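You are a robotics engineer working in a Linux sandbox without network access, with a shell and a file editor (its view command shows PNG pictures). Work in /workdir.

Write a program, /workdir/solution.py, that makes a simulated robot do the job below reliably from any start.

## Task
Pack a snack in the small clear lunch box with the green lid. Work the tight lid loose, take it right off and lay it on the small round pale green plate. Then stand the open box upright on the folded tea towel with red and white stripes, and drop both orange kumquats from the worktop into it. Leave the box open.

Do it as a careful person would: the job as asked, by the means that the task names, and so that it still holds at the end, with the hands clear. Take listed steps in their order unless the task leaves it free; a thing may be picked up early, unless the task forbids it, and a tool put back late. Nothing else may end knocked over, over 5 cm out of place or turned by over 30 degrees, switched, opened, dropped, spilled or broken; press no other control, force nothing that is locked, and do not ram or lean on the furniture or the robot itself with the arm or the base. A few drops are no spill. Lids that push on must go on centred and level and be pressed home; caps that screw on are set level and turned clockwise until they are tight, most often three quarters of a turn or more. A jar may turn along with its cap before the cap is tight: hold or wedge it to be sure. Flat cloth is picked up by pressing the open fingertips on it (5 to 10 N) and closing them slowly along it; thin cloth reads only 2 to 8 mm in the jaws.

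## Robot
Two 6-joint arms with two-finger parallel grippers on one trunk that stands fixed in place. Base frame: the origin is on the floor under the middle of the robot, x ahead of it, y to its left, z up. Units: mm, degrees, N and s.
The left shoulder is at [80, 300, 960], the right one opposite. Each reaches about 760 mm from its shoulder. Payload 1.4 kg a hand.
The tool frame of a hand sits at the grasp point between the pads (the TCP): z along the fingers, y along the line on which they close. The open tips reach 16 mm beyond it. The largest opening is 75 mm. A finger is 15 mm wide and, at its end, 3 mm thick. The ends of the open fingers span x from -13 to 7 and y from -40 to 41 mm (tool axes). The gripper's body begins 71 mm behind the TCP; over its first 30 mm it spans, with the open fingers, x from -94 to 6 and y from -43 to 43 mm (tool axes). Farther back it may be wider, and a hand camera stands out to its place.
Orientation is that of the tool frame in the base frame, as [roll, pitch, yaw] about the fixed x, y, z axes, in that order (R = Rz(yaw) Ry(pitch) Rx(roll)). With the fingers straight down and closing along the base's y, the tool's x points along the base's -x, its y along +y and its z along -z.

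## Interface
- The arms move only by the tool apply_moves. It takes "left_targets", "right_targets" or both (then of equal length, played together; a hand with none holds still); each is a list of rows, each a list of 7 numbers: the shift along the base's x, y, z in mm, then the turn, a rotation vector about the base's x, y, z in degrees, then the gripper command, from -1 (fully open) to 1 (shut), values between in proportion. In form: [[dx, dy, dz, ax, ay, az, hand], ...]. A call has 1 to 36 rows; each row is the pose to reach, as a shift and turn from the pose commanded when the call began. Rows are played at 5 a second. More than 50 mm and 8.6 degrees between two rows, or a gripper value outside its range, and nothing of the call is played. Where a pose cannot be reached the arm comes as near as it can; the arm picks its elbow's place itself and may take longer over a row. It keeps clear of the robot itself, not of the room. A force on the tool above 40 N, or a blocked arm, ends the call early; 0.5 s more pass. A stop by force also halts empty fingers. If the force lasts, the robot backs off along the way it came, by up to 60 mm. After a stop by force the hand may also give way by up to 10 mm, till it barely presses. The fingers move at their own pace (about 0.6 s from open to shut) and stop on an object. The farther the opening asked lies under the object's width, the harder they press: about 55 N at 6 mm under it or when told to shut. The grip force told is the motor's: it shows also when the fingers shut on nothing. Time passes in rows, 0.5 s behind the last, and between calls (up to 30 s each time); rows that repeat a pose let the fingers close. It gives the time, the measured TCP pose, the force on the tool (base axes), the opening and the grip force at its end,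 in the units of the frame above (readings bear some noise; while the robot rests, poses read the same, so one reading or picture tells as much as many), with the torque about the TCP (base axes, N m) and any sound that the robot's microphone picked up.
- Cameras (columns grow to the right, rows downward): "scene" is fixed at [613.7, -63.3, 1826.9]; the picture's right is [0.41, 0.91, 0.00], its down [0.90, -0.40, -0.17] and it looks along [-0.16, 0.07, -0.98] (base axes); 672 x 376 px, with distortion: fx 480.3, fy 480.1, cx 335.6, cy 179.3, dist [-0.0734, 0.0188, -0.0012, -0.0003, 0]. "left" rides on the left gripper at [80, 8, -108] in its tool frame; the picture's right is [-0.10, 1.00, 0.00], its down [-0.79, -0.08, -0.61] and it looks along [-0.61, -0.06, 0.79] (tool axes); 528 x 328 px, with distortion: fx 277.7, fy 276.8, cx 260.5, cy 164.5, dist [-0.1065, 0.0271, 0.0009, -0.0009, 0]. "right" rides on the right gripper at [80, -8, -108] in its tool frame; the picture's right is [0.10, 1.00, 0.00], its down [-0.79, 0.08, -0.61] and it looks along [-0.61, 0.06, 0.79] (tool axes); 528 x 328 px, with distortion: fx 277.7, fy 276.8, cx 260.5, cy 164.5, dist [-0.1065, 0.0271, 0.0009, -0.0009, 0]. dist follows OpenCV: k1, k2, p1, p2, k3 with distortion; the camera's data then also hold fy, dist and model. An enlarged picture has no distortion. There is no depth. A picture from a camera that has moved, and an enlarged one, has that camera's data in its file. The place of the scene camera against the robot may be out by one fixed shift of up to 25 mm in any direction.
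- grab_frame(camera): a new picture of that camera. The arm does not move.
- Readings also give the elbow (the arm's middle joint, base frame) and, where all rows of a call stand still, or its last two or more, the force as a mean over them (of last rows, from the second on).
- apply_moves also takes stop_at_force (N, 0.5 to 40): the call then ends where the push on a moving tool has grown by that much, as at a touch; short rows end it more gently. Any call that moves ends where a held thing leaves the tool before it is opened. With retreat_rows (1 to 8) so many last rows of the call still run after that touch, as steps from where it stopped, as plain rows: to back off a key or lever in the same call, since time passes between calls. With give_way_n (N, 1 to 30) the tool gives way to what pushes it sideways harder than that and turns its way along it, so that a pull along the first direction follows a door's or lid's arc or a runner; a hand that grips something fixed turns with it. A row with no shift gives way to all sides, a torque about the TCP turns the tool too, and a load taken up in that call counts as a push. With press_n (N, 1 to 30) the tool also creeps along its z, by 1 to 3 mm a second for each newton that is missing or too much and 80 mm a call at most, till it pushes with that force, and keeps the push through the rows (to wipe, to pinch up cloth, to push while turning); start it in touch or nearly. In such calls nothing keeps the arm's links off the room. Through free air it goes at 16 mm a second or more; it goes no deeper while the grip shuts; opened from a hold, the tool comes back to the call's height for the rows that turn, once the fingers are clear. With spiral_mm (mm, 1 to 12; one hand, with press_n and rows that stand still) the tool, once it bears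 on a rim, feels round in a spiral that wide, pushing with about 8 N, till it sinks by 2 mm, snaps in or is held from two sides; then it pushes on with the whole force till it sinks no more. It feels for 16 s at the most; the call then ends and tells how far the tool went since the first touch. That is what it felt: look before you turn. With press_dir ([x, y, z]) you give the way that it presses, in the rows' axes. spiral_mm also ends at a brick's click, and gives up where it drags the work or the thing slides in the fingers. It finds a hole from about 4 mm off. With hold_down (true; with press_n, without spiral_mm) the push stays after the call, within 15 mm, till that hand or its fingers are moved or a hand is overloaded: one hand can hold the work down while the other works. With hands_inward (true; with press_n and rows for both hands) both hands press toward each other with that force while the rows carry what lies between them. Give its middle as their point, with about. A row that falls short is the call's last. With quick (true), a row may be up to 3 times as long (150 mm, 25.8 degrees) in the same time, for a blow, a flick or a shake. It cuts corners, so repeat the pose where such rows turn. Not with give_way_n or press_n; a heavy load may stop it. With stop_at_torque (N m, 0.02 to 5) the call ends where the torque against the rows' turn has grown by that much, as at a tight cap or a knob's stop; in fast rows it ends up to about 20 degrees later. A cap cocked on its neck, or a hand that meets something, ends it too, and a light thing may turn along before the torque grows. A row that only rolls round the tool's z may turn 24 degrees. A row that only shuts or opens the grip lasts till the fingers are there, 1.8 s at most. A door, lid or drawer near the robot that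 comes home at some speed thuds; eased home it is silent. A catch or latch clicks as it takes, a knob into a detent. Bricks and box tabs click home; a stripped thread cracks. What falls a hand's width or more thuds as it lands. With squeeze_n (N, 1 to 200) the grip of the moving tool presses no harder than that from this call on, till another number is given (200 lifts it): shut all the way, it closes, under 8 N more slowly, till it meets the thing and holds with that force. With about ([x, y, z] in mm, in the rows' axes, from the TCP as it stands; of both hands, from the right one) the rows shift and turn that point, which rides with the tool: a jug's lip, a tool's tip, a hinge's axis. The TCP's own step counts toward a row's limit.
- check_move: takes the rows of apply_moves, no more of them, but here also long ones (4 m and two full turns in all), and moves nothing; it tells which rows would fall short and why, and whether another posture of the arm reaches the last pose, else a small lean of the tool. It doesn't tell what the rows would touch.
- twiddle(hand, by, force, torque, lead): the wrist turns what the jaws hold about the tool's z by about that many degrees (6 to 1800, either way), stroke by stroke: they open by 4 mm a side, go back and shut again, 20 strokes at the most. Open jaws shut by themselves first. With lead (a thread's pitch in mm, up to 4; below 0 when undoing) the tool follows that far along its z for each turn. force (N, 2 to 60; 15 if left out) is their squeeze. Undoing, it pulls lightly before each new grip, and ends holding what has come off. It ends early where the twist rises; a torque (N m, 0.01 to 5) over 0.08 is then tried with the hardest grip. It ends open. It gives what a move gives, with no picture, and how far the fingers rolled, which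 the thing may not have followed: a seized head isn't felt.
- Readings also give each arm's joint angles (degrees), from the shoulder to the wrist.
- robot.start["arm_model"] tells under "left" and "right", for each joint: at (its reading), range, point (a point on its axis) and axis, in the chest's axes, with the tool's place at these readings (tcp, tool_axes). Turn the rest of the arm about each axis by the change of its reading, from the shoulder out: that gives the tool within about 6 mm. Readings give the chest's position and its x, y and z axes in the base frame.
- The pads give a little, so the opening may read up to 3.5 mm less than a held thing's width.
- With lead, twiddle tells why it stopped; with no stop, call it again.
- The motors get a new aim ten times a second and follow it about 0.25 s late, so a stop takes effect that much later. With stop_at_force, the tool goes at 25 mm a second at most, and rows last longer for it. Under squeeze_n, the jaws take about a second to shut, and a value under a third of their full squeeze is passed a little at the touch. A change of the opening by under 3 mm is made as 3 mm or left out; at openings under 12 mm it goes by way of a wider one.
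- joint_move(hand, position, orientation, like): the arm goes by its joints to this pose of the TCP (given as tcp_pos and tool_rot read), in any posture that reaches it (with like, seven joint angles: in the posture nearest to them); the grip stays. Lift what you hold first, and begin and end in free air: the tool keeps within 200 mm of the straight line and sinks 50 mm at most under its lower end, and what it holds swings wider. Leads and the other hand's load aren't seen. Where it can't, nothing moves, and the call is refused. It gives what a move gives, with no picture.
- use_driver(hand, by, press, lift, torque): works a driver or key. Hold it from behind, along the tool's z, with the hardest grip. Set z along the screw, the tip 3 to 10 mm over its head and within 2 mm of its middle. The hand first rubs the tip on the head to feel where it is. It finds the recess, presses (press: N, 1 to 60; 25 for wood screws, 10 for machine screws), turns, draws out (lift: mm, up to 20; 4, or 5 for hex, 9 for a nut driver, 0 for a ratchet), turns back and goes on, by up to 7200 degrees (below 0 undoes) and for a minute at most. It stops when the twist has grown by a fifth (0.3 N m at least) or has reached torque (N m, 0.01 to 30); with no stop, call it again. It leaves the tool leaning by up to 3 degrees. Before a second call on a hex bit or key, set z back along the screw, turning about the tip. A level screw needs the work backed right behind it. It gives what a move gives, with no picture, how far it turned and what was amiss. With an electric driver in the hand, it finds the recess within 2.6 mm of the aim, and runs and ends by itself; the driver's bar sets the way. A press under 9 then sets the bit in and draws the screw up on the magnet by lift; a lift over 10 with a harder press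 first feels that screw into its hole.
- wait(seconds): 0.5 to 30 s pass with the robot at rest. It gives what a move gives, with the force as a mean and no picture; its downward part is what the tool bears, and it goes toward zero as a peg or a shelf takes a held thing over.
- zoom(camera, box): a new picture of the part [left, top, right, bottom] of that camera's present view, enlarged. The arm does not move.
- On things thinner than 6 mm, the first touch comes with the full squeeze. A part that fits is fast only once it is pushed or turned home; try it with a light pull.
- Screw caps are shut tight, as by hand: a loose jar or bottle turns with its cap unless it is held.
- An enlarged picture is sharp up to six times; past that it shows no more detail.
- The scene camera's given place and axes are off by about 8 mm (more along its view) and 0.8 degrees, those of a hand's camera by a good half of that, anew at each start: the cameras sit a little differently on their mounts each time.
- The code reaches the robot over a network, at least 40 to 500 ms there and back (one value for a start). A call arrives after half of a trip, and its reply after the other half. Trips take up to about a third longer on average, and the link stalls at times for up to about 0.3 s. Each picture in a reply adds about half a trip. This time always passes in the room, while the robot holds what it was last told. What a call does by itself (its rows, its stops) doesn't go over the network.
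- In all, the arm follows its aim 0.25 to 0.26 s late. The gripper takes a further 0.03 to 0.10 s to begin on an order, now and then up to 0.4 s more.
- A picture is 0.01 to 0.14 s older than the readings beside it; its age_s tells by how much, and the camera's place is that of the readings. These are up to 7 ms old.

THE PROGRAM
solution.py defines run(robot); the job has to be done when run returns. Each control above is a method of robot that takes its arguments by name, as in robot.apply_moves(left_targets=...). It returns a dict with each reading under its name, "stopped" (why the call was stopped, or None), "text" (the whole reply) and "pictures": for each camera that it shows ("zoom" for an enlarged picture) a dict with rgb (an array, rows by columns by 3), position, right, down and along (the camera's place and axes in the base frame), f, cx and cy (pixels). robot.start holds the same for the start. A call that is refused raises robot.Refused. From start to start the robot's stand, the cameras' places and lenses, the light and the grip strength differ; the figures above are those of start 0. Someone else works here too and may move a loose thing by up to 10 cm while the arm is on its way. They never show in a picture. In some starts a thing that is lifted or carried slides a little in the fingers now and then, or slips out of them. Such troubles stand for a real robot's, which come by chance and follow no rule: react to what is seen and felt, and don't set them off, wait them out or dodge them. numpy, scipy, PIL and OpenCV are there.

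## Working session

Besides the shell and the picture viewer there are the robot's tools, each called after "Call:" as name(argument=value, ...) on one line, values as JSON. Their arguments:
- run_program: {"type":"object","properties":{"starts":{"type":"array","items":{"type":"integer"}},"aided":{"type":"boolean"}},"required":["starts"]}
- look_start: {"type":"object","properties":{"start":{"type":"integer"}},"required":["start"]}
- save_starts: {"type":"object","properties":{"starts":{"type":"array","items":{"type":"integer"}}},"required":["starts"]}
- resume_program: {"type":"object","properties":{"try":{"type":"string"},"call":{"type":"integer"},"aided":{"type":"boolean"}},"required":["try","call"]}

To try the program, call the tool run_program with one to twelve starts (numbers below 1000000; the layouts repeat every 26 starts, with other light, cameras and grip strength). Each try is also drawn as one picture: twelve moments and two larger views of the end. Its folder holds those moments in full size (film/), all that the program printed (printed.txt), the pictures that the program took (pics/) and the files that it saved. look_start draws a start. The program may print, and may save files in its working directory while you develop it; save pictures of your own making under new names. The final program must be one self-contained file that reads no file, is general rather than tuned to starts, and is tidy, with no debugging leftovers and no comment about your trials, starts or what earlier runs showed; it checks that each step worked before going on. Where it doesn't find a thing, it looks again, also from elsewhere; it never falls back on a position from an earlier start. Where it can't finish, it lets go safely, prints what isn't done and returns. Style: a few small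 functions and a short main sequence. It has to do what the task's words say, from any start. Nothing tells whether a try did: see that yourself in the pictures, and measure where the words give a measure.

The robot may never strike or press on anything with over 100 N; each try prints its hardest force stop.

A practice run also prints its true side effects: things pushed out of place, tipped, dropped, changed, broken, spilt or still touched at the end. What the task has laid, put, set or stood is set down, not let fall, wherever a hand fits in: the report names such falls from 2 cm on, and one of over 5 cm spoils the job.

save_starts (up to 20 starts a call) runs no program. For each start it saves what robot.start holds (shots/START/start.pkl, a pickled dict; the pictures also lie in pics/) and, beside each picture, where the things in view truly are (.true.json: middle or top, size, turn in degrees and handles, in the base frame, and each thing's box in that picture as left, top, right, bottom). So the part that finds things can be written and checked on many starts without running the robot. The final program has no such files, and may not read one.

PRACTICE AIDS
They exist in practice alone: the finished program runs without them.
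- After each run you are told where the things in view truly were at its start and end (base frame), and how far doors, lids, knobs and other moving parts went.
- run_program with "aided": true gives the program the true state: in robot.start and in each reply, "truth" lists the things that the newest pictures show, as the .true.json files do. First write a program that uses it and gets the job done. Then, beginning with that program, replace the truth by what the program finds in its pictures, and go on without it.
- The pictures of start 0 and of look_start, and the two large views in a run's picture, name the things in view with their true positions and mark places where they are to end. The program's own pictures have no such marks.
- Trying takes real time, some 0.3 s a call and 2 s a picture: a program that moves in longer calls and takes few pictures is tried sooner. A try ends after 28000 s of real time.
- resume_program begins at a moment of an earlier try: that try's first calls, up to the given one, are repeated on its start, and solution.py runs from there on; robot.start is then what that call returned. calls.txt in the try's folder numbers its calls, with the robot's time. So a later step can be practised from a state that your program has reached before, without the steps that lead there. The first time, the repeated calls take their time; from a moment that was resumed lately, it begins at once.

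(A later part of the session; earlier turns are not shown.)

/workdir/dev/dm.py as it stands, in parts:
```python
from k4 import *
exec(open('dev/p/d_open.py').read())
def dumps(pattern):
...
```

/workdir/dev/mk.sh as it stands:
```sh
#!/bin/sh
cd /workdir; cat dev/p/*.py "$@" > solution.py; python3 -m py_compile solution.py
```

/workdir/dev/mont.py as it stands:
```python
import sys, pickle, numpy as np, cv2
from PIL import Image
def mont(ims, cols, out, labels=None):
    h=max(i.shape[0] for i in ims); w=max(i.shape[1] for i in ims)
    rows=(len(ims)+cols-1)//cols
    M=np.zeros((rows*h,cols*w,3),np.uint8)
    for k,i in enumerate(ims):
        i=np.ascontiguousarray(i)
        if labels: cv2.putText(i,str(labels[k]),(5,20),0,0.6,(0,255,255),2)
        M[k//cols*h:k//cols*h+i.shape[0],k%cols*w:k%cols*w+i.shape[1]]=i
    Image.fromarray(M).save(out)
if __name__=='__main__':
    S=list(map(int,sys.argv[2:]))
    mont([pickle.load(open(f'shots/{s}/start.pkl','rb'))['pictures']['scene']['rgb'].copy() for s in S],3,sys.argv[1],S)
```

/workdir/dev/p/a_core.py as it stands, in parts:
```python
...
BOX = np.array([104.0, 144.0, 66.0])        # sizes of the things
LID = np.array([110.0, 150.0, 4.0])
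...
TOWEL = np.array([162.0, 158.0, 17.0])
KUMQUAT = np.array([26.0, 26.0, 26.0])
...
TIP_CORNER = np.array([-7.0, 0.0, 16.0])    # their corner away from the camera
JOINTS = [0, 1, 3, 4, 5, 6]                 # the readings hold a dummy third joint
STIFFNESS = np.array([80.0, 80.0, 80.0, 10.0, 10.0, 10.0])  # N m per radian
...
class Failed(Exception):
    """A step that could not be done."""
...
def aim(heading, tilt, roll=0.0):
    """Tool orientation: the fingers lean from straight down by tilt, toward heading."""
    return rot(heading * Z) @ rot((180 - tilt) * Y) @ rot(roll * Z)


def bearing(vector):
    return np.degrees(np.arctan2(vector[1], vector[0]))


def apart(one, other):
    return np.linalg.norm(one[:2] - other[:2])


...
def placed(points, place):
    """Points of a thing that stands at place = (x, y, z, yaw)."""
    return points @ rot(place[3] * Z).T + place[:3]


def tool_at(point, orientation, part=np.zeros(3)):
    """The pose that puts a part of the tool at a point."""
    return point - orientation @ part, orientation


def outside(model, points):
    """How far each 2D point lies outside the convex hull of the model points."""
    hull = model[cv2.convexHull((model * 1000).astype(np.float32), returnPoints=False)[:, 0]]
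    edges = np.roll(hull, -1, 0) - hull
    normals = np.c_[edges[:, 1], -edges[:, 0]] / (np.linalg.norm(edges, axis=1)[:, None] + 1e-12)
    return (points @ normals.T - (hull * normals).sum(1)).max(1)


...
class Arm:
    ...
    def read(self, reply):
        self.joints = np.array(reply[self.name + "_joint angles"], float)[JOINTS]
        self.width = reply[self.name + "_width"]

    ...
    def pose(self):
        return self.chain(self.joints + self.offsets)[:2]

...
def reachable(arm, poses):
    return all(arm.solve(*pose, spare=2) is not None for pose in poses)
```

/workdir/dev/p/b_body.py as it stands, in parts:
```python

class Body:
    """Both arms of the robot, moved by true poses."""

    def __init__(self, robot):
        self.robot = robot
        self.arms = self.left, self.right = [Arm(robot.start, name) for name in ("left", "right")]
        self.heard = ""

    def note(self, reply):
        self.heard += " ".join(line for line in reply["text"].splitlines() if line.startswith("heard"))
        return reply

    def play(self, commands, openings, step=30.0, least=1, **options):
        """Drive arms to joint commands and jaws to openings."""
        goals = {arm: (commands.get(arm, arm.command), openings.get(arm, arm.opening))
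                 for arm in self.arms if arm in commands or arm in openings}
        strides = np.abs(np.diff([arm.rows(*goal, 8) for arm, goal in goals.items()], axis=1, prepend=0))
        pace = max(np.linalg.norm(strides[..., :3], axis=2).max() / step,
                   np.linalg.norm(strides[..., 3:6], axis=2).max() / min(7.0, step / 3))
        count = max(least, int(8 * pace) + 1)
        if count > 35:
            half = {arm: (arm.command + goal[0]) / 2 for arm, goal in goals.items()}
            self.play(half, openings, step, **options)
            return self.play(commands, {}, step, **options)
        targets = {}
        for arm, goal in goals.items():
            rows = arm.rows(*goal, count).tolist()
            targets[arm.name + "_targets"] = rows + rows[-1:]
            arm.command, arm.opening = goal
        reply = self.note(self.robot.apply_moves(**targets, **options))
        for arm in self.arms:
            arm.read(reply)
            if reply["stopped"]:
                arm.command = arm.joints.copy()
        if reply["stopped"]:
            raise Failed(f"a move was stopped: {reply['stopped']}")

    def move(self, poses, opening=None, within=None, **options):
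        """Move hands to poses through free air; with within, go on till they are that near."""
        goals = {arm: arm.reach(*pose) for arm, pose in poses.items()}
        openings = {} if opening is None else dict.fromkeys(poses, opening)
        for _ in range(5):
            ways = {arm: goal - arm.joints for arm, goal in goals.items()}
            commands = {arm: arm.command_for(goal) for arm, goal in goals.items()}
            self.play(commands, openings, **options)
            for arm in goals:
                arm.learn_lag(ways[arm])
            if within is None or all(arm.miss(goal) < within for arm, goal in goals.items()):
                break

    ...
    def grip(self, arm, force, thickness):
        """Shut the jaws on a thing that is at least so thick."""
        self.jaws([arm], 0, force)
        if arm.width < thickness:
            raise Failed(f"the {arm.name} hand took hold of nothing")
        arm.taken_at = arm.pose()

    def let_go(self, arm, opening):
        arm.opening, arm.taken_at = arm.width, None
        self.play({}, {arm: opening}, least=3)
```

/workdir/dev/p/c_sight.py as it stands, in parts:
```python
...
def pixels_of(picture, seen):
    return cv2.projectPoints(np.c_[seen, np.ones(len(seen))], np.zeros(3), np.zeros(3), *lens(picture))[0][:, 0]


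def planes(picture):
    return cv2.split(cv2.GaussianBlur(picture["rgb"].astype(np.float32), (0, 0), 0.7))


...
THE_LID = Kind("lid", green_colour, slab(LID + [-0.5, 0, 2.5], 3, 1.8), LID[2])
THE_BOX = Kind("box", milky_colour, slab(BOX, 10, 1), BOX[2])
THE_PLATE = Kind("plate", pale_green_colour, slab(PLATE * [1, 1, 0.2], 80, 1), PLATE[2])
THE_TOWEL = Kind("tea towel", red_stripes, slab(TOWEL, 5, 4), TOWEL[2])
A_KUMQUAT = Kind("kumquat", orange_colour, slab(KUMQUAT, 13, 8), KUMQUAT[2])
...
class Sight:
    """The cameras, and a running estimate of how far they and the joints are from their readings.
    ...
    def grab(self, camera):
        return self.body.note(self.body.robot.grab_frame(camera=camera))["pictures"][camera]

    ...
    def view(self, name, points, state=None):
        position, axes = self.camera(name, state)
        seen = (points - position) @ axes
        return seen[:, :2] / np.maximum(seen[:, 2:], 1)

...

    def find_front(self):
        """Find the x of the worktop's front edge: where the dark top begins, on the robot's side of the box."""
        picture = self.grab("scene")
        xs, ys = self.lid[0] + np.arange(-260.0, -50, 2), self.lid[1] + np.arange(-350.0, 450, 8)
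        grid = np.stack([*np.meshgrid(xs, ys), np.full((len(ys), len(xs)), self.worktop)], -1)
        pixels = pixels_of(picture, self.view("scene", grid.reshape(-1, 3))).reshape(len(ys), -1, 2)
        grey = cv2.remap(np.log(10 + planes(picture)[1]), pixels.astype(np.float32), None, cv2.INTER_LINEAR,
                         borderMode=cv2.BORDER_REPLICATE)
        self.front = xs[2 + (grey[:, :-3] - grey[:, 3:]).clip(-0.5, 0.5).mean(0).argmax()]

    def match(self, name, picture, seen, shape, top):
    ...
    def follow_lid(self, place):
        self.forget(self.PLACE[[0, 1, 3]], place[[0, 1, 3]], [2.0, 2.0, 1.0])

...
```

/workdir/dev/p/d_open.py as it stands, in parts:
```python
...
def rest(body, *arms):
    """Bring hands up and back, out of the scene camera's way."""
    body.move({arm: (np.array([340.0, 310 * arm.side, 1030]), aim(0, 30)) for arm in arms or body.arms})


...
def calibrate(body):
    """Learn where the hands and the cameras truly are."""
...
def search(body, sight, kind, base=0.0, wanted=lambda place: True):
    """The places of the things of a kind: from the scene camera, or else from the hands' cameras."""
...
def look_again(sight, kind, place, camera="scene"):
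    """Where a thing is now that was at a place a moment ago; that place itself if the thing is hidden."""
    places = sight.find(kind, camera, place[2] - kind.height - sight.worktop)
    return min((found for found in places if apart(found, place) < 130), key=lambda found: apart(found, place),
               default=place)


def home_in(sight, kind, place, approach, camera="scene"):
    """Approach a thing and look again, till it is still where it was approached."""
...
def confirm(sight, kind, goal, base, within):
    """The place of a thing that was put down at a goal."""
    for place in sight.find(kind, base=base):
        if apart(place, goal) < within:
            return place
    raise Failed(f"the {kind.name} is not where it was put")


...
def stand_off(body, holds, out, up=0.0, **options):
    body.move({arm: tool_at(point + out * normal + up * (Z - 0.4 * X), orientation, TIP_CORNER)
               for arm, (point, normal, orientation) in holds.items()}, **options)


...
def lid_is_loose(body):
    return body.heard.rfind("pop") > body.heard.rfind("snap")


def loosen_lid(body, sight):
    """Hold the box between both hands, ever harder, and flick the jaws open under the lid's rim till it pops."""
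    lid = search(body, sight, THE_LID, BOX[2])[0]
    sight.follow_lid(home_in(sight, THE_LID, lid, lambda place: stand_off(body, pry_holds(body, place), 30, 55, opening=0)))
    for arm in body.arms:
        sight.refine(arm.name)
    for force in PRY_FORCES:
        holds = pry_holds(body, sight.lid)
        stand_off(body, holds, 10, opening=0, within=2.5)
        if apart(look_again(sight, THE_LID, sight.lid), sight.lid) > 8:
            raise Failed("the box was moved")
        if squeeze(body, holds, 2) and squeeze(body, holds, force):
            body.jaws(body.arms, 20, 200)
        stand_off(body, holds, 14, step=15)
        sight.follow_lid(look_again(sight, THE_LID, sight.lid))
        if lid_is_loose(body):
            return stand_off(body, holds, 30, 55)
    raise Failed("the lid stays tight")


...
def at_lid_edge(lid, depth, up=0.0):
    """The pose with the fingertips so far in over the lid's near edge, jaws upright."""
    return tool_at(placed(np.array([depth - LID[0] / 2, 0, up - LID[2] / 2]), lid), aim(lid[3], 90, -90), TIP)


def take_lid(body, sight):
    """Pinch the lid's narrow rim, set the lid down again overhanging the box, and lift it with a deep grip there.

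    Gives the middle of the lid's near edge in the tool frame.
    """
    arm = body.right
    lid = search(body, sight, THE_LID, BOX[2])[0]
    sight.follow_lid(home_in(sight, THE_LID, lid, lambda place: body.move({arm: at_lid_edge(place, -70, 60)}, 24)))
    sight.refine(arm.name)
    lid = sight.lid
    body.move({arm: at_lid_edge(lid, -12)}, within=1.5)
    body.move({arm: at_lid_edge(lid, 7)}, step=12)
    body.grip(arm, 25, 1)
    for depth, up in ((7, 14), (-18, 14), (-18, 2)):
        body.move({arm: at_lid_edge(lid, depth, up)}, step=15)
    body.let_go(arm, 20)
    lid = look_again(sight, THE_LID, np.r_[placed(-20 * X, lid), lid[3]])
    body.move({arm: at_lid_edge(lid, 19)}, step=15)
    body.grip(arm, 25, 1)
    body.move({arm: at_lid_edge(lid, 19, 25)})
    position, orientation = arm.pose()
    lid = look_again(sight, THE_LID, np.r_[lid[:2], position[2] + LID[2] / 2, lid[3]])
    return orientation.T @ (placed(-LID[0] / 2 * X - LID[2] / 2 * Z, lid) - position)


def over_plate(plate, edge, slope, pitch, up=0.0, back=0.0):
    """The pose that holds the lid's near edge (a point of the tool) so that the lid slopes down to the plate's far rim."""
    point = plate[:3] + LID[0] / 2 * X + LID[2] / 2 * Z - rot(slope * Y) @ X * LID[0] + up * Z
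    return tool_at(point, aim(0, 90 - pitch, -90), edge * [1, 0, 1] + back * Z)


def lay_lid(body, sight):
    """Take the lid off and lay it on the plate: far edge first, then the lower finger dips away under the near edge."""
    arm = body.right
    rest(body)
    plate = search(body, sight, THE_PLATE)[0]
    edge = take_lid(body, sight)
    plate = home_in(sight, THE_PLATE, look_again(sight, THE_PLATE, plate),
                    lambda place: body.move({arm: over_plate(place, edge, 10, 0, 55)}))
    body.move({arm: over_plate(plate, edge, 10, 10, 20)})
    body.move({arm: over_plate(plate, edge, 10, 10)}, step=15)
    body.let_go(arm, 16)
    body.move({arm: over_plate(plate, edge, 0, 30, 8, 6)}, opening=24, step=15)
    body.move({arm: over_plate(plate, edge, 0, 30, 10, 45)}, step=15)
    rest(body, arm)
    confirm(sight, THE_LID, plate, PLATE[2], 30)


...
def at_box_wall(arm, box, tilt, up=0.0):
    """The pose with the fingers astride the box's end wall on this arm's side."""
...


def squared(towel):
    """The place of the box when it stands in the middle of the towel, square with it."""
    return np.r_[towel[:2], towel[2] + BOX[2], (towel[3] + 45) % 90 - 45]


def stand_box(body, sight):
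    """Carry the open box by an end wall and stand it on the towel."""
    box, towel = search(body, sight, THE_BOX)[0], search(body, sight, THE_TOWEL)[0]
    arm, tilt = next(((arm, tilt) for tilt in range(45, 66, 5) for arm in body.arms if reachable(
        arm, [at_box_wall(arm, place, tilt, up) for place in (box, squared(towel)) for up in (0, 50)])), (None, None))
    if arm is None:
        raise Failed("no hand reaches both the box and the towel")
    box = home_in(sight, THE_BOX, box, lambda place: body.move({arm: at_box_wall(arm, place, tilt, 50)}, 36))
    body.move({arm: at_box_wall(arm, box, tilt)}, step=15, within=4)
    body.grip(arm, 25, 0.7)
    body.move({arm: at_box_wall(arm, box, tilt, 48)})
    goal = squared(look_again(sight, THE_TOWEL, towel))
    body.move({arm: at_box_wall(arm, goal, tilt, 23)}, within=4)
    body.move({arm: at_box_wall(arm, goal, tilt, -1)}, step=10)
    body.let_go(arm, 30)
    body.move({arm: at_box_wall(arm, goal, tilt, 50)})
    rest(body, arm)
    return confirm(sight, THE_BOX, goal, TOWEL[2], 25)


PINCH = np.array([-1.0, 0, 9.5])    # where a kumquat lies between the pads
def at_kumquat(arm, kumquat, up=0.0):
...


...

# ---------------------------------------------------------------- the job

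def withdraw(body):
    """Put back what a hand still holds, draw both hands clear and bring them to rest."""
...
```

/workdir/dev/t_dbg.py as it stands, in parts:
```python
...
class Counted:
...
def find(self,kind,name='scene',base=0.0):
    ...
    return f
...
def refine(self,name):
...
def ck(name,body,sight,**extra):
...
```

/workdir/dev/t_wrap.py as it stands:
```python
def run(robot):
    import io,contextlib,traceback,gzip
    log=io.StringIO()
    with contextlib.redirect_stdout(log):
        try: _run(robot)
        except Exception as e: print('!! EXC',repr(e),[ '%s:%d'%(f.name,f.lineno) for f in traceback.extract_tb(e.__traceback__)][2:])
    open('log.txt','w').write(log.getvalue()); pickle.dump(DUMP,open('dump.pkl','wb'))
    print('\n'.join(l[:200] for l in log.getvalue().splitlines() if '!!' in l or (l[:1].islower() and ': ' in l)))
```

```bash
cd /workdir; cp -r dev/p dev/p_ctx4; python3 - <<'E'
import re
def sub(f,a,b):
    s=open(f).read(); assert s.count(a)==1,(f,a,s.count(a)); open(f,'w').write(s.replace(a,b))
sub('dev/p/b_body.py','''        targets = {}
        for arm, goal in goals.items():
            rows = arm.rows(*goal, count).tolist()
            targets[arm.name + "_targets"] = rows + rows[-1:]
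            arm.command, arm.opening = goal
        reply = self.note(self.robot.apply_moves(**targets, **options))
        for arm in self.arms:
''','''        for arm, goal in goals.items():
            rows = arm.rows(*goal, count).tolist()
            options[arm.name + "_targets"] = rows + rows[-1:]
        try:
            reply = self.note(self.robot.apply_moves(**options))
        except self.robot.Refused as refusal:
            raise Failed(f"a move was refused: {refusal}") from refusal
        for arm, goal in goals.items():
            arm.command, arm.opening = goal
        for arm in self.arms:
''')
sub('dev/p/b_body.py','''class Body:
''','''def handiest(arms, tilts, poses):
    """The arm and the least tilt with which all of poses(arm, tilt) are reached."""
    for tilt in tilts:
        for arm in arms:
            if reachable(arm, poses(arm, tilt)):
                return arm, tilt
    raise Failed("it is out of reach")


class Body:
''')
sub('dev/p/c_sight.py','''    def find_front(self):
        """Find the x of the worktop's front edge: where the dark top begins, on the robot's side of the box."""
        picture = self.grab("scene")
        xs, ys = self.lid[0] + np.arange(-260.0, -50, 2), self.lid[1] + np.arange(-350.0, 450, 8)
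        grid = np.stack([*np.meshgrid(xs, ys), np.full((len(ys), len(xs)), self.worktop)], -1)
        pixels = pixels_of(picture, self.view("scene", grid.reshape(-1, 3))).reshape(len(ys), -1, 2)
        grey = cv2.remap(np.log(10 + planes(picture)[1]), pixels.astype(np.float32), None, cv2.INTER_LINEAR,
                         borderMode=cv2.BORDER_REPLICATE)
        self.front = xs[2 + (grey[:, :-3] - grey[:, 3:]).clip(-0.5, 0.5).mean(0).argmax()]
''','''    def plan_view(self, place, xs, ys):
        """Red, green and blue as the scene camera sees them on a level grid round a place."""
        picture = self.grab("scene")
        grid = np.stack(np.meshgrid(xs, ys, [0.0]), -1).reshape(-1, 3)
        pixels = pixels_of(picture, self.view("scene", placed(grid, place))).reshape(len(ys), -1, 2).astype(np.float32)
        return [cv2.remap(plane, pixels, None, cv2.INTER_LINEAR, borderMode=cv2.BORDER_REPLICATE)
                for plane in planes(picture)]

    def find_front(self):
        """Find the x of the worktop's front edge: where the dark top begins, on the robot's side of the box."""
        xs, ys = np.arange(-260, -50, 2), np.arange(-350, 450, 8)
        grey = np.log(10 + self.plan_view(np.r_[self.lid[:2], self.worktop, 0], xs, ys)[1])
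        self.front = self.lid[0] + xs[2 + (grey[:, :-3] - grey[:, 3:]).clip(-0.5, 0.5).mean(0).argmax()]

    def kumquats_in(self, box):
        """How many kumquats lie in the open box, going by the orange area there."""
        fruit_level = box - np.r_[0, 0, BOX[2] - 0.6 * KUMQUAT[2], 0]
        red, green, blue = self.plan_view(fruit_level, *(np.arange(2 - side / 2, side / 2 - 1) for side in BOX[:2]))
        blueness = blue / (green + 1)
        return round(np.sum((blueness < 0.78 * np.median(blueness)) & (red > green)) / (np.pi * KUMQUAT[0] ** 2 / 4))
''')
s=open('dev/p/d_open.py').read()
a=s.index('def take_lid(body, sight):'); b=s.index('def over_plate(')
s=s[:a]+'''def pinch_lid(body, sight, depth):
    """Grip the lid, which lies on the box, so far in from its near edge; gives its place."""
    arm = body.right
    lid = search(body, sight, THE_LID, BOX[2])[0]
    sight.follow_lid(home_in(sight, THE_LID, lid, lambda place: body.move({arm: at_lid_edge(place, -70, 60)}, 24)))
    sight.refine(arm.name)
    body.move({arm: at_lid_edge(sight.lid, -12)}, within=1.5)
    if apart(look_again(sight, THE_LID, sight.lid), sight.lid) > 8:
        raise Failed("the lid was moved")
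    body.move({arm: at_lid_edge(sight.lid, depth)}, step=12)
    body.grip(arm, 25, 1)
    return sight.lid


def free_lid(body, sight):
    """Loosen the lid, lift it by its narrow rim and set it down overhanging the box, where a deep grip can take it."""
    arm = body.right
    if not lid_is_loose(body):
        loosen_lid(body, sight)
    lid = pinch_lid(body, sight, 7)
    for depth, up in ((7, 14), (-18, 14), (-18, 2)):
        body.move({arm: at_lid_edge(lid, depth, up)}, step=15)
    body.let_go(arm, 20)
    body.move({arm: at_lid_edge(lid, -60, 4)}, step=15)
    rest(body, arm)
    if not lid_is_loose(body) or apart(search(body, sight, THE_LID, BOX[2])[0], lid) < 11:
        raise Failed("the lid did not come free")


'''+s[b:]
s=s.replace('''            return stand_off(body, holds, 30, 55)
''','''            stand_off(body, holds, 30, 55)
            return rest(body)
''')
s=s.replace('''    rest(body)
    plate = search(body, sight, THE_PLATE)[0]
    edge = take_lid(body, sight)
''','''    plate = search(body, sight, THE_PLATE)[0]
    lid = pinch_lid(body, sight, 19)
    body.move({arm: at_lid_edge(lid, 19, 25)})
    position, orientation = arm.pose()
    lid = look_again(sight, THE_LID, np.r_[lid[:2], position[2] + LID[2] / 2, lid[3]])
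    edge = orientation.T @ (placed(-LID[0] / 2 * X - LID[2] / 2 * Z, lid) - position)
''')
a=s.index('def stand_box(body, sight):'); b=s.index('    box = home_in(sight, THE_BOX')
s=s[:a]+'''def stand_box(body, sight):
    """Carry the open box by an end wall and stand it on the towel."""
    box, towel = search(body, sight, THE_BOX)[0], search(body, sight, THE_TOWEL)[0]
    if apart(box, towel) < TOWEL[0] / 2:
        box = look_again(sight, THE_BOX, box + np.r_[0, 0, TOWEL[2], 0])
    arm, tilt = handiest(body.arms, range(45, 81, 5), lambda arm, tilt: [
        at_box_wall(arm, place, tilt, up) for place in (box, squared(towel)) for up in (0, 50)])
'''+s[b:]
s=s.replace("    return confirm(sight, THE_BOX, goal, TOWEL[2], 25)","    confirm(sight, THE_BOX, goal, TOWEL[2], 25)")
a=s.index('PINCH = '); b=s.index('# ---------------------------------------------------------------- the job')
s=s[:a]+'''def at_kumquat(arm, kumquat, tilt, up=0.0):
    heading = 0.6 * bearing(kumquat[:3] - arm.points[0])
    return tool_at(kumquat[:3] + (up - KUMQUAT[2] / 2) * Z, aim(heading, tilt), PINCH)


def in_box(box, side, tilt, up=0.0):
    """The pose that holds a kumquat as low in one half of the box as the fingers reach over its near wall."""
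    low = max(KUMQUAT[2] - BOX[2] + 4, 20 - 72 / np.tan(np.radians(tilt)))
    return tool_at(placed(np.array([24, 18 * side, low + up]), box), aim(box[3], tilt), PINCH)


def pack_kumquat(body, sight, kumquat, box, side):
    """Take a kumquat off the worktop and let it go in one half of the box."""
    arms = [arm for arm in body.arms if reachable(arm, [in_box(box, side, 80)])]
    arm, tilt = handiest(arms, range(42, 75, 8), lambda arm, tilt: [at_kumquat(arm, kumquat, tilt, up) for up in (0, 115)])
    kumquat = home_in(sight, A_KUMQUAT, kumquat, lambda place: body.move({arm: at_kumquat(arm, place, tilt, 45)}, 56), arm.name)
    body.move({arm: at_kumquat(arm, kumquat, tilt)}, step=15, within=2.5)
    body.grip(arm, 5, 15)
    body.move({arm: at_kumquat(arm, kumquat, tilt, 115)})
    tilt = handiest([arm], range(45, 81, 5), lambda arm, tilt: [in_box(box, side, tilt, up) for up in (0, 65)])[1]
    box = home_in(sight, THE_BOX, look_again(sight, THE_BOX, box), lambda place: body.move({arm: in_box(place, side, tilt, 65)}))
    body.move({arm: in_box(box, side, tilt)}, step=15)
    body.let_go(arm, 40)
    body.move({arm: in_box(box, side, tilt, 65)})
    rest(body, arm)


def fill_box(body, sight):
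    """Bring loose kumquats into the box till both are seen in it."""
    def loose(place):
        return outside(placed(THE_BOX.shape, box)[:, :2], place[None, :2])[0] > 0

    for side in (1, -1, 0, 0):
        box = search(body, sight, THE_BOX, TOWEL[2])[0]
        if sight.kumquats_in(box) >= 2 and not any(map(loose, sight.find(A_KUMQUAT))):
            return
        kumquat = min(search(body, sight, A_KUMQUAT, wanted=loose), key=lambda place: apart(place, box))
        pack_kumquat(body, sight, kumquat, box, side)
    raise Failed("the kumquats do not stay in the box")


'''+s[b:]
s+='''

def run(robot):
    body = Body(robot)
    steps = [(free_lid, "work the lid loose"), (lay_lid, "lay the lid on the plate"),
             (stand_box, "stand the box on the towel"), (fill_box, "put both kumquats into the box")]
    try:
        rest(body)
        sight = calibrate(body)
        while steps:
            persist(steps[0][0], body, sight)
            del steps[0]
        print("Done.")
    except Failed as trouble:
        withdraw(body)
        print(f"Gave up: {trouble}. Not done: {'; '.join(words for _, words in steps)}.")
'''
open('dev/p/d_open.py','w').write(s)
sub('dev/p/a_core.py','''JOINTS = ''','''PINCH = np.array([-1.0, 0.0, 9.5])          # where a kumquat lies between the pads
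JOINTS = ''')
E
cat > dev/t8.py <<'E'
_main=run
_persist=persist
def persist(step,body,sight):
    ck(step.__name__,body,sight); return _persist(step,body,sight)
_kin=Sight.kumquats_in
def kin(self,box):
    n=_kin(self,box); print(self.body.robot.n,'  in box',n); return n
Sight.kumquats_in=kin
def _run(robot): _main(Counted(robot))
E
sed -i "s/if '!!' in l or (l\[:1\].islower() and ': ' in l)/if '!!' in l or l.startswith(('Done','Gave')) or (l[:1].islower() and ': ' in l)/" dev/t_wrap.py
dev/mk.sh dev/t_dbg.py dev/t8.py dev/t_wrap.py; tail -3 dev/t_wrap.py
```

```text
        except Exception as e: print('!! EXC',repr(e),[ '%s:%d'%(f.name,f.lineno) for f in traceback.extract_tb(e.__traceback__)][2:])
    open('log.txt','w').write(log.getvalue()); pickle.dump(DUMP,open('dump.pkl','wb'))
    print('\n'.join(l[:200] for l in log.getvalue().splitlines() if '!!' in l or l.startswith(('Done','Gave')) or (l[:1].islower() and ': ' in l)))
```

```bash
cd /workdir; python3 - <<'E'
def sub(f,a,b):
    s=open(f).read(); assert s.count(a)==1,(f,a,s.count(a)); open(f,'w').write(s.replace(a,b))
sub('dev/p/d_open.py','''    for side in (1, -1, 0, 0):
        box = search(body, sight, THE_BOX, TOWEL[2])[0]
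        if sight.kumquats_in(box) >= 2 and''','''    for _ in range(5):
        box = search(body, sight, THE_BOX, TOWEL[2])[0]
        packed = sight.kumquats_in(box)
        if packed >= 2 and''')
sub('dev/p/d_open.py','kumquat, box, side)\n    raise','kumquat, box, -1 if packed else 1)\n    raise')
E
dev/mk.sh dev/t_dbg.py dev/t8.py dev/t_wrap.py
```

```text
(no output)
```

Call:
run_program(starts=[26,27,28,29,30,31])

```text
start 26: the program ran to its end; ended at 154 s after 102 calls; force stops 0; side effects: none; picture: runs/033_start26/film.png
truly, at the start (base frame, mm): food box middle [620.0, -130.0, 903.0], turned -90.0 degrees; folded tea towel middle [660.0, 70.0, 878.0], turned -90.0 degrees; kumquat middle [530.0, -30.0, 883.0], turned -90.0 degrees; kumquat middle [529.0, 50.0, 883.0], turned -90.0 degrees; small plate middle [600.0, -330.0, 880.0], turned -90.0 degrees; food box lid middle [620.0, -130.0, 938.0], turned -90.0 degrees; peninsula top drawer middle [737.0, 118.0, 708.0], slid to 0.0 (shut 0.0, open 450.0); tumbler middle [845.0, 300.0, 925.0], turned -90.0 degrees
truly, at the end (base frame, mm): food box middle [624.0, -132.0, 903.0], turned -90.0 degrees; folded tea towel middle [660.0, 70.0, 878.0], turned -90.0 degrees; kumquat middle [530.0, -30.0, 883.0], turned -90.0 degrees; kumquat middle [529.0, 50.0, 883.0], turned -90.0 degrees; small plate middle [600.0, -330.0, 880.0], turned -90.0 degrees; food box lid middle [596.0, -152.0, 938.0], turned -78.0 degrees
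truly, parts that move: peninsula top drawer slides from 0 (shut) to 450 (open) mm: 0 at the start, 0 to 0 on the way, 0 at the end
   !! 50 ['heard: pop'] None 71.6 loosen_lid:641<free_lid:675
lay_lid: the right hand cannot reach [ 507. -174.  936.]
lay_lid: the right hand cannot reach [ 507. -175.  936.]
lay_lid: the right hand cannot reach [ 506. -175.  936.]
lay_lid: the right hand cannot reach [ 506. -176.  936.]
Gave up: the right hand cannot reach [ 506. -176.  936.]. Not done: lay the lid on the plate; stand the box on the towel; put both kumquats into the box.

start 27: the program ran to its end; ended at 184 s after 130 calls; force stops 0; side effects: none; picture: runs/033_start27/film.png
truly, at the start (base frame, mm): food box middle [620.0, -30.0, 903.0], turned -90.0 degrees; folded tea towel middle [660.0, 170.0, 878.0], turned -90.0 degrees; kumquat middle [530.0, 70.0, 883.0], turned -90.0 degrees; kumquat middle [529.0, 150.0, 883.0], turned -90.0 degrees; small plate middle [600.0, -230.0, 880.0], turned -90.0 degrees; food box lid middle [620.0, -30.0, 938.0], turned -90.0 degrees; peninsula top drawer middle [737.0, 218.0, 708.0], slid to 0.0 (shut 0.0, open 450.0); peninsula cupboard door middle [539.0, -366.0, 479.0], turned to 0.0 degrees (shut 0.0, open 88.0); tumbler middle [835.0, 280.0, 925.0], turned -90.0 degrees
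truly, at the end (base frame, mm): food box middle [671.0, 175.0, 920.0], turned -91.0 degrees; folded tea towel middle [667.0, 171.0, 878.0], turned -91.0 degrees; kumquat middle [691.0, 157.0, 903.0], turned -74.0 degrees; kumquat middle [705.0, 185.0, 903.0], turned -111.0 degrees; food box lid middle [600.0, -231.0, 892.0], turned -91.0 degrees; small plate middle [601.0, -230.0, 880.0], turned -90.0 degrees
truly, parts that move: peninsula top drawer slides from 0 (shut) to 450 (open) mm: 0 at the start, 0 to 0 on the way, 0 at the end; peninsula cupboard door turns from 0 (shut) to 88 (open) degrees: 0 at the start, 0 to 0 on the way, 0 at the end; peninsula middle drawer slides from 0 (shut) to 450 (open) mm: 0 at the start, 0 to 0 on the way, 0 at the end
   !! 33 ['heard: pop'] None 51.7 loosen_lid:641<free_lid:675
Done.

start 28: the program ran to its end; ended at 178 s after 121 calls; force stops 0; side effects: none; picture: runs/033_start28/film.png
truly, at the start (base frame, mm): food box middle [620.0, -80.0, 903.0], turned -90.0 degrees; folded tea towel middle [660.0, 120.0, 878.0], turned -90.0 degrees; kumquat middle [530.0, 20.0, 883.0], turned -90.0 degrees; kumquat middle [529.0, 100.0, 883.0], turned -90.0 degrees; small plate middle [600.0, -280.0, 880.0], turned -90.0 degrees; food box lid middle [620.0, -80.0, 938.0], turned -90.0 degrees; peninsula top drawer middle [737.0, 168.0, 708.0], slid to 0.0 (shut 0.0, open 450.0); rice bowl middle [822.0, -300.0, 897.0], turned -90.0 degrees; tumbler middle [835.0, 230.0, 925.0], turned -90.0 degrees; peninsula cupboard door middle [539.0, -416.0, 479.0], turned to 0.0 degrees (shut 0.0, open 88.0); tumbler middle [845.0, 350.0, 925.0], turned -90.0 degrees
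truly, at the end (base frame, mm): food box middle [659.0, 117.0, 920.0], turned -90.0 degrees; folded tea towel middle [662.0, 121.0, 878.0], turned -90.0 degrees; kumquat middle [683.0, 104.0, 903.0], turned -70.0 degrees; kumquat middle [693.0, 136.0, 903.0], turned -98.0 degrees; food box lid middle [598.0, -282.0, 892.0], turned -90.0 degrees; small plate middle [600.0, -280.0, 880.0], turned -90.0 degrees
truly, parts that move: peninsula top drawer slides from 0 (shut) to 450 (open) mm: 0 at the start, 0 to 0 on the way, 0 at the end; peninsula cupboard door turns from 0 (shut) to 88 (open) degrees: 0 at the start, 0 to 0 on the way, 0 at the end; peninsula middle drawer slides from 0 (shut) to 450 (open) mm: 0 at the start, 0 to 0 on the way, 0 at the end
   !! 32 ['heard: pop'] None 51.6 loosen_lid:641<free_lid:675
Done.

start 29: the program ran to its end; ended at 250 s after 161 calls; force stops 0; side effects: none; picture: runs/033_start29/film.png
truly, at the start (base frame, mm): food box middle [620.0, -130.0, 903.0], turned -90.0 degrees; folded tea towel middle [660.0, 70.0, 878.0], turned -90.0 degrees; kumquat middle [530.0, -30.0, 883.0], turned -90.0 degrees; kumquat middle [529.0, 50.0, 883.0], turned -90.0 degrees; small plate middle [600.0, -330.0, 880.0], turned -90.0 degrees; food box lid middle [620.0, -130.0, 938.0], turned -90.0 degrees; rice bowl middle [822.0, -350.0, 897.0], turned -90.0 degrees; peninsula top drawer middle [737.0, 118.0, 708.0], slid to 0.0 (shut 0.0, open 450.0); tumbler middle [845.0, 300.0, 925.0], turned -90.0 degrees
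truly, at the end (base frame, mm): food box middle [658.0, 69.0, 920.0], turned -91.0 degrees; folded tea towel middle [660.0, 70.0, 878.0], turned -90.0 degrees; kumquat middle [679.0, 50.0, 903.0], turned -66.0 degrees; kumquat middle [692.0, 80.0, 903.0], turned -90.0 degrees; food box lid middle [603.0, -335.0, 892.0], turned -91.0 degrees; small plate middle [601.0, -330.0, 880.0], turned -90.0 degrees
truly, parts that move: peninsula top drawer slides from 0 (shut) to 450 (open) mm: 0 at the start, 0 to 0 on the way, 0 at the end; peninsula middle drawer slides from 0 (shut) to 450 (open) mm: 0 at the start, 0 to 0 on the way, 0 at the end; peninsula cupboard door turns from 0 (shut) to 88 (open) degrees: 0 at the start, 0 to 0 on the way, 0 at the end
   !! 32 ['heard: pop'] None 54.1 loosen_lid:641<free_lid:675
fill_box: the left hand cannot reach [681.  98. 990.]
fill_box: the left hand cannot reach [703.  45. 990.]
Done.

start 30: the program ran to its end; ended at 298 s after 174 calls; force stops 0; side effects: none; picture: runs/033_start30/film.png
truly, at the start (base frame, mm): food box middle [620.0, -30.0, 903.0], turned -90.0 degrees; folded tea towel middle [660.0, 170.0, 878.0], turned -90.0 degrees; kumquat middle [530.0, 70.0, 883.0], turned -90.0 degrees; kumquat middle [529.0, 150.0, 883.0], turned -90.0 degrees; small plate middle [600.0, -230.0, 880.0], turned -90.0 degrees; food box lid middle [620.0, -30.0, 938.0], turned -90.0 degrees; peninsula top drawer middle [737.0, 218.0, 708.0], slid to 0.0 (shut 0.0, open 450.0); peninsula cupboard door middle [539.0, -366.0, 479.0], turned to 0.0 degrees (shut 0.0, open 88.0); tumbler middle [835.0, 280.0, 925.0], turned -90.0 degrees
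truly, at the end (base frame, mm): food box middle [665.0, 175.0, 920.0], turned -87.0 degrees; folded tea towel middle [660.0, 170.0, 878.0], turned -90.0 degrees; kumquat middle [686.0, 158.0, 903.0], turned -76.0 degrees; kumquat middle [692.0, 193.0, 903.0], turned -95.0 degrees; food box lid middle [602.0, -231.0, 892.0], turned -91.0 degrees; small plate middle [601.0, -230.0, 880.0], turned -91.0 degrees
truly, parts that move: peninsula top drawer slides from 0 (shut) to 450 (open) mm: 0 at the start, 0 to 0 on the way, 0 at the end; peninsula cupboard door turns from 0 (shut) to 88 (open) degrees: 0 at the start, 0 to 0 on the way, 0 at the end; peninsula middle drawer slides from 0 (shut) to 450 (open) mm: 0 at the start, 0 to 0 on the way, 0 at the end
   !! 32 ['heard: pop'] None 61.1 loosen_lid:641<free_lid:675
   !! 48 ['heard: snap'] None 88.8 grip:262<pinch_lid:667
free_lid: the lid did not come free
   !! 84 ['heard: pop'] None 144.6 loosen_lid:641<free_lid:675
Done.

start 31: the program ran to its end; ended at 214 s after 132 calls; force stops 0; side effects: none; picture: runs/033_start31/film.png
truly, at the start (base frame, mm): food box middle [620.0, -80.0, 903.0], turned -90.0 degrees; folded tea towel middle [660.0, 120.0, 878.0], turned -90.0 degrees; kumquat middle [530.0, 20.0, 883.0], turned -90.0 degrees; kumquat middle [529.0, 100.0, 883.0], turned -90.0 degrees; small plate middle [600.0, -280.0, 880.0], turned -90.0 degrees; food box lid middle [620.0, -80.0, 938.0], turned -90.0 degrees; peninsula top drawer middle [737.0, 168.0, 708.0], slid to 0.0 (shut 0.0, open 450.0); rice bowl middle [822.0, -300.0, 897.0], turned -90.0 degrees; peninsula cupboard door middle [539.0, -416.0, 479.0], turned to 0.0 degrees (shut 0.0, open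 88.0); tumbler middle [835.0, 230.0, 925.0], turned -90.0 degrees
truly, at the end (base frame, mm): food box middle [659.0, 125.0, 920.0], turned -90.0 degrees; folded tea towel middle [660.0, 120.0, 878.0], turned -90.0 degrees; kumquat middle [680.0, 109.0, 903.0], turned -70.0 degrees; kumquat middle [688.0, 140.0, 903.0], turned -96.0 degrees; food box lid middle [600.0, -279.0, 892.0], turned -90.0 degrees; small plate middle [601.0, -280.0, 880.0], turned -90.0 degrees
truly, parts that move: peninsula top drawer slides from 0 (shut) to 450 (open) mm: 0 at the start, 0 to 0 on the way, 0 at the end; peninsula cupboard door turns from 0 (shut) to 88 (open) degrees: 0 at the start, 0 to 0 on the way, 0 at the end; peninsula middle drawer slides from 0 (shut) to 450 (open) mm: 0 at the start, 0 to 0 on the way, 0 at the end
   !! 34 ['heard: pop'] None 60.1 loosen_lid:641<free_lid:675
Done.
```

```bash
cd /workdir; cut -c1-190 runs/033_start26/log.txt | head -90
```

```text
3 6s learn_arm:539<<genexpr>:554 l [ 482.7 -105.5 1007.5] w0.0 F[-4  4  0]
4   refine left True [ 622.9 -134.6  944.3    0.3]
5 10s learn_arm:539<<genexpr>:554 l [ 524.5  -62.6 1014.8] w0.0 F[-6  4 -3]
6   refine left True [ 620.5 -129.8  943.9    0.4]
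7 12s learn_arm:539<<genexpr>:554 l [ 563.8  -18.6 1015.6] w0.0 F[-12   4  -5]
8   refine left True [ 621.1 -129.5  943.1    0.3]
9 16s learn_arm:539<<genexpr>:554 l [549.7 -14.7 986.7] w0.0 F[ 1  0 -1]
10   refine left True [ 624.  -130.9  938.9    0.3]
12 25s learn_arm:539<<genexpr>:554 r [ 499.7 -102.2 1002.1] w0.0 F[2 3 2]
13   refine right True [ 622.7 -130.6  939.1    0.2]
14 30s learn_arm:539<<genexpr>:554 r [ 506.7 -167.9 1004.3] w0.0 F[ 0  0 -2]
15   refine right True [ 620.6 -132.   938.3   -0. ]
16 31s learn_arm:539<<genexpr>:554 r [ 531.6 -214.4 1008.8] w0.0 F[-4  1 -2]
17   refine right True [ 615.6 -134.7  938.2   -0.6]
18 35s learn_arm:539<<genexpr>:554 r [ 511.9 -211.9  988.4] w0.0 F[ 3  0 -1]
19   refine right True [ 613.6 -134.9  938.8   -0.8]
22   see lid scene [ 613.6 -134.9  938.8   -0.7] [1.0, 1.0]
CK free_lid call 22
23   see lid scene [ 613.6 -134.9  938.8   -0.7] [1.0, 1.0]
24 44s stand_off:613<home_in:585 l [575.5 -27.4 970.6] w0.0 F[-4  2  1] | r [ 572.4 -239.7  971.9] w0.0 F[-1  1  0]
25   see lid scene [ 613.6 -134.9  938.8   -0.7] [1.0, 1.0]
26   refine left True [ 613.1 -134.6  939.    -1.1]
27   refine right True [ 613.6 -134.8  938.6   -0.9]
28 46s stand_off:613<loosen_lid:637 l [598.7 -46.9 920.5] w0.0 F[-4  2  0] | r [ 593.5 -221.8  916. ] w0.0 F[-3  0  2]
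29 47s stand_off:613<loosen_lid:637 l [596.9 -49.2 918.7] w0.0 F[-4  3  2] | r [ 595.8 -220.6  918.6] w0.0 F[-1  0 -2]
30   see lid scene [ 613.6 -136.   938.6   -0.7] [1.0, 1.01]
31 49s squeeze:620<loosen_lid:640 l [594.  -64.7 920.3] w0.0 F[-3  3  1] | r [ 593.1 -205.9  921.1] w0.0 F[ 2 -2 -1]
32 50s squeeze:620<loosen_lid:640 l [592.4 -67.2 920. ] w0.0 F[-2  8  2] | r [ 591.1 -203.5  921.4] w0.0 F[ 2 -7 -2]
33 52s loosen_lid:641<free_lid:675 l [595.9 -65.5 925.1] w20.0 F[-2  9  1] | r [ 592.7 -203.6  925. ] w20.0 F[ 2 -7 -2]
34 54s stand_off:613<loosen_lid:642 l [598.7 -42.8 912.4] w20.0 F[ 4 -3 -2] | r [ 593.1 -224.5  919.9] w20.0 F[-3  1  1]
35   see lid scene [ 612.7 -135.8  938.6   -2.7] [1.0, 1.01]
36 55s stand_off:613<loosen_lid:637 l [600.2 -48.9 920.8] w0.0 F[-4  2  2] | r [ 591.3 -221.7  918.5] w0.0 F[ 4  0 -2]
37   see lid scene [ 612.7 -135.8  938.6   -2.7] [1.0, 1.01]
38 56s squeeze:620<loosen_lid:640 l [596.  -64.  920.3] w0.0 F[-4  4  2] | r [ 589.2 -206.2  920.1] w0.0 F[ 4 -3 -2]
39 58s squeeze:620<loosen_lid:640 l [594.1 -68.3 921.9] w0.0 F[-5 13  1] | r [ 587.4 -201.7  918.9] w0.0 F[  0 -10   1]
40 60s loosen_lid:641<free_lid:675 l [596.1 -68.  926.2] w19.6 F[-4 11  2] | r [ 590.8 -202.8  925. ] w20.0 F[-1 -9  2]
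41 62s stand_off:613<loosen_lid:642 l [599.1 -46.  917.2] w20.0 F[ 3 -2 -2] | r [ 591.4 -223.7  919.2] w20.0 F[-1  1 -2]
42   see lid scene [ 612.5 -136.5  938.6   -2.4] [1.0, 1.0]
43 63s stand_off:613<loosen_lid:637 l [600.5 -50.  925.5] w0.0 F[ 0  1 -2] | r [ 593.2 -221.3  923.7] w0.0 F[ 3 -1  0]
44 64s stand_off:613<loosen_lid:637 l [598.4 -51.  922.4] w0.0 F[1 0 3] | r [ 592.3 -221.7  920.8] w0.0 F[ 3 -1 -1]
45 65s stand_off:613<loosen_lid:637 l [597.3 -50.3 913.7] w0.0 F[-1  1  2] | r [ 591.7 -221.4  920.4] w0.0 F[ 2  1 -1]
46 66s stand_off:613<loosen_lid:637 l [599.7 -49.5 919.9] w0.0 F[ 0 -1 -3] | r [ 591.4 -222.3  919.8] w0.0 F[ 3 -1  0]
47   see lid scene [ 612.5 -136.4  938.6   -2.5] [1.0, 1.01]
48 68s squeeze:620<loosen_lid:640 l [594.4 -65.2 923.7] w0.0 F[-5  4  2] | r [ 587.3 -206.9  917.3] w0.0 F[-1 -2  1]
49 70s squeeze:620<loosen_lid:640 l [591.8 -70.8 925.6] w0.0 F[-3 15  2] | r [ 587.2 -202.3  918.3] w0.0 F[ -1 -11   2]
   !! 50 ['heard: pop'] None 71.6 loosen_lid:641<free_lid:675
50 72s loosen_lid:641<free_lid:675 l [595.1 -70.2 931.5] w20.0 F[-2 14  2] | r [ 592.  -202.9  926.3] w20.0 F[ -1 -12   1]
51 74s stand_off:613<loosen_lid:642 l [599.3 -45.  920.9] w20.0 F[ 3 -2 -2] | r [ 591.8 -227.1  922.3] w20.0 F[ 2  0 -2]
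52   see lid scene [ 611.4 -137.   938.6   -1. ] [1.0, 1.01]
53 76s stand_off:613<loosen_lid:645 l [577.2 -31.6 977.3] w20.0 F[ 4 -2 -1] | r [ 568.8 -241.8  971.3] w20.0 F[ 4  0 -1]
55   see lid scene [ 611.4 -136.9  938.6   -1. ] [1.0, 1.01]
56 85s home_in:585<pinch_lid:661 r [ 486.8 -136.1  994.9] w24.1 F[ 0 -1  1]
57   see lid scene [ 611.5 -136.9  938.6   -1. ] [1.0, 1.01]
58   refine right True [ 612.3 -136.   938.1   -1.5]
59 87s pinch_lid:663<free_lid:676 r [ 545.5 -133.6  936.8] w24.1 F[-3 -1  3]
60   see lid scene [ 610.6 -138.1  938.1   -1.1] [1.0, 1.01]
61 88s pinch_lid:666<free_lid:676 r [ 563.4 -134.8  936.8] w24.1 F[-3 -2  2]
62 90s grip:262<pinch_lid:667 r [ 565.1 -134.   939.5] w3.0 F[-2 -1  1]
63 92s free_lid:678<persist:812 r [ 565.5 -137.1  943.2] w3.0 F[ 2  1 -3]
64 93s free_lid:678<persist:812 r [ 538.7 -132.7  952. ] w3.0 F[ 2  2 -2]
65 94s free_lid:678<persist:812 r [ 538.5 -134.5  938. ] w3.0 F[-3 -2  2]
66 96s let_go:269<free_lid:679 r [ 539.5 -135.3  939.6] w19.6 F[-1 -2  1]
67 97s free_lid:680<persist:812 r [ 496.7 -133.4  940.4] w19.6 F[ 2  1 -3]
69   see lid scene [ 587.7 -159.4  938.1   11.2] [1.0, 1.0]
CK lay_lid call 69
70   see plate scene [ 588.6 -337.6  888.1  -54. ] [1.0, 1.01]
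71   see lid scene [ 587.7 -159.4  938.1   11.2] [1.0, 1.0]
72 107s home_in:585<pinch_lid:661 r [ 465.2 -184.   993.5] w23.7 F[ 1 -1  3]
73   see lid scene [ 587.7 -159.4  938.1   11.2] [1.0, 1.0]
74   refine right True [ 589.  -158.6  937.6   11. ]
lay_lid: the right hand cannot reach [ 507. -174.  936.]
75 108s withdraw:803<persist:815 r [ 440.1 -190.7  994.6] w23.7 F[1 1 1]
76 110s withdraw:803<persist:815 r [ 414.4 -194.5 1046.1] w23.7 F[ 3  2 -3]
78   see plate scene [ 587.9 -338.4  887.6  -71.6] [1.0, 1.01]
79   see lid scene [ 587.1 -160.1  937.6   11.2] [1.0, 1.0]
80 120s home_in:585<pinch_lid:661 r [ 465.4 -185.5  996.9] w23.7 F[1 0 3]
81   see lid scene [ 587.1 -160.1  937.6   11.2] [1.0, 1.0]
82   refine right True [ 588.4 -159.2  937.7   10.7]
lay_lid: the right hand cannot reach [ 507. -175.  936.]
83 121s withdraw:803<persist:815 r [ 440.5 -189.6  996.7] w23.7 F[ 3  1 -2]
84 122s withdraw:803<persist:815 r [ 417.  -195.  1047.2] w23.7 F[ 1 -1 -4]
86   see plate scene [ 587.3 -338.8  887.7  -71.7] [1.0, 1.01]
87   see lid scene [ 586.6 -160.6  937.7   11.1] [1.0, 1.0]
88 132s home_in:585<pinch_lid:661 r [ 463.  -183.5  997. ] w23.7 F[ 1 -1  2]
89   see lid scene [ 586.6 -160.6  937.7   11.1] [1.0, 1.0]
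90   refine right True [ 587.7 -159.8  937.7   10.9]
lay_lid: the right hand cannot reach [ 506. -175.  936.]
91 134s withdraw:803<persist:815 r [ 439.3 -188.7  994.3] w23.7 F[ 2  1 -2]
92 135s withdraw:803<persist:815 r [ 415.3 -193.3 1047.3] w23.7 F[ 2  1 -2]
94   see plate scene [ 587.  -339.2  887.7  -71.5] [1.0, 1.01]
```

```bash
cd /workdir; cat dev/pics.py; ls runs/033_start26 runs/033_start26/pics | head -70 | tr '\n' ' '; sed -n 60,70p runs/033_start26/calls.txt | cut -c1-200
```

```text
import sys,glob,numpy as np,cv2
from PIL import Image
sys.path.insert(0,'/workdir/dev')
from mont import mont
import argparse
ap=argparse.ArgumentParser(); ap.add_argument('files',nargs='+'); ap.add_argument('-c',type=int,default=3); ap.add_argument('-s',type=float,default=1); ap.add_argument('-g',type=float,default=0.7); ap.add_argument('-o',default='/workdir/dev/v.png'); ap.add_argument('--flip',action='store_true')
a=ap.parse_args()
ims=[]
for f in a.files:
    i=np.array(Image.open(f).convert('RGB'))
    i=(255*(i/255.)**a.g).astype(np.uint8)
    if a.flip and ('left' in f or 'right' in f): i=i[::-1,::-1]
    if a.s!=1: i=cv2.resize(i,None,fx=a.s,fy=a.s,interpolation=cv2.INTER_CUBIC if a.s>1 else cv2.INTER_AREA)
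    ims.append(i.copy())
mont(ims,a.c,a.o,[f.split('/')[-1][:-4] if len({g.split('/')[1] for g in a.files})==1 else f.split('/')[1][:14]+' '+f.split('/')[-1][:-4] for f in a.files])
runs/033_start26: calls.txt ck_free_lid.pkl ck_lay_lid.pkl dump.pkl film film.png log.txt pics printed.txt solution.py  runs/033_start26/pics: 000_left.json 000_left.png 000_right.json 000_right.png 000_scene.json 000_scene.png 002_scene.json 002_scene.png 004_left.json 004_left.png 007_left.json 007_left.png 009_left.json 009_left.png 012_left.json 012_left.png 016_right.json 016_right.png 018_right.json 018_right.png 021_right.json 021_right.png 023_right.json 023_right.png 026_scene.json 026_scene.png 027_scene.json 027_scene.png 028_scene.json 028_scene.png 030_scene.json 030_scene.png 031_left.json 031_left.png 032_right.json 032_right.png 035_scene.json 035_scene.png 041_scene.json 041_scene.png 043_scene.json 043_scene.png 049_scene.json 049_scene.png 054_scene.json 054_scene.png 060_scene.json 060_scene.png 064_scene.json 064_scene.png 066_scene.json 066_scene.png 067_right.json 067_right.png 069_scene.json 069_scene.png 080_scene.json 60 86.7 s grab_frame
61 87.9 s apply_moves
62 90.4 s apply_moves
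63 91.6 s apply_moves
64 92.8 s apply_moves
65 94.0 s apply_moves
66 95.6 s apply_moves
67 97.2 s apply_moves
68 102.0 s apply_moves
69 102.1 s grab_frame
70 102.2 s grab_frame
```

```bash
cd /workdir; ls runs/033_start26/film; python3 dev/pics.py runs/033_start26/pics/0{69,80}_scene.png runs/033_start26/film/*0[5-8]* -c 3 -s 0.7
```

```text
00_0s.png
01_25s.png
02_40s.png
03_54s.png
04_62s.png
05_80s.png
06_87s.png
07_102s.png
08_115s.png
09_127s.png
10_140s.png
11_154s.png
```

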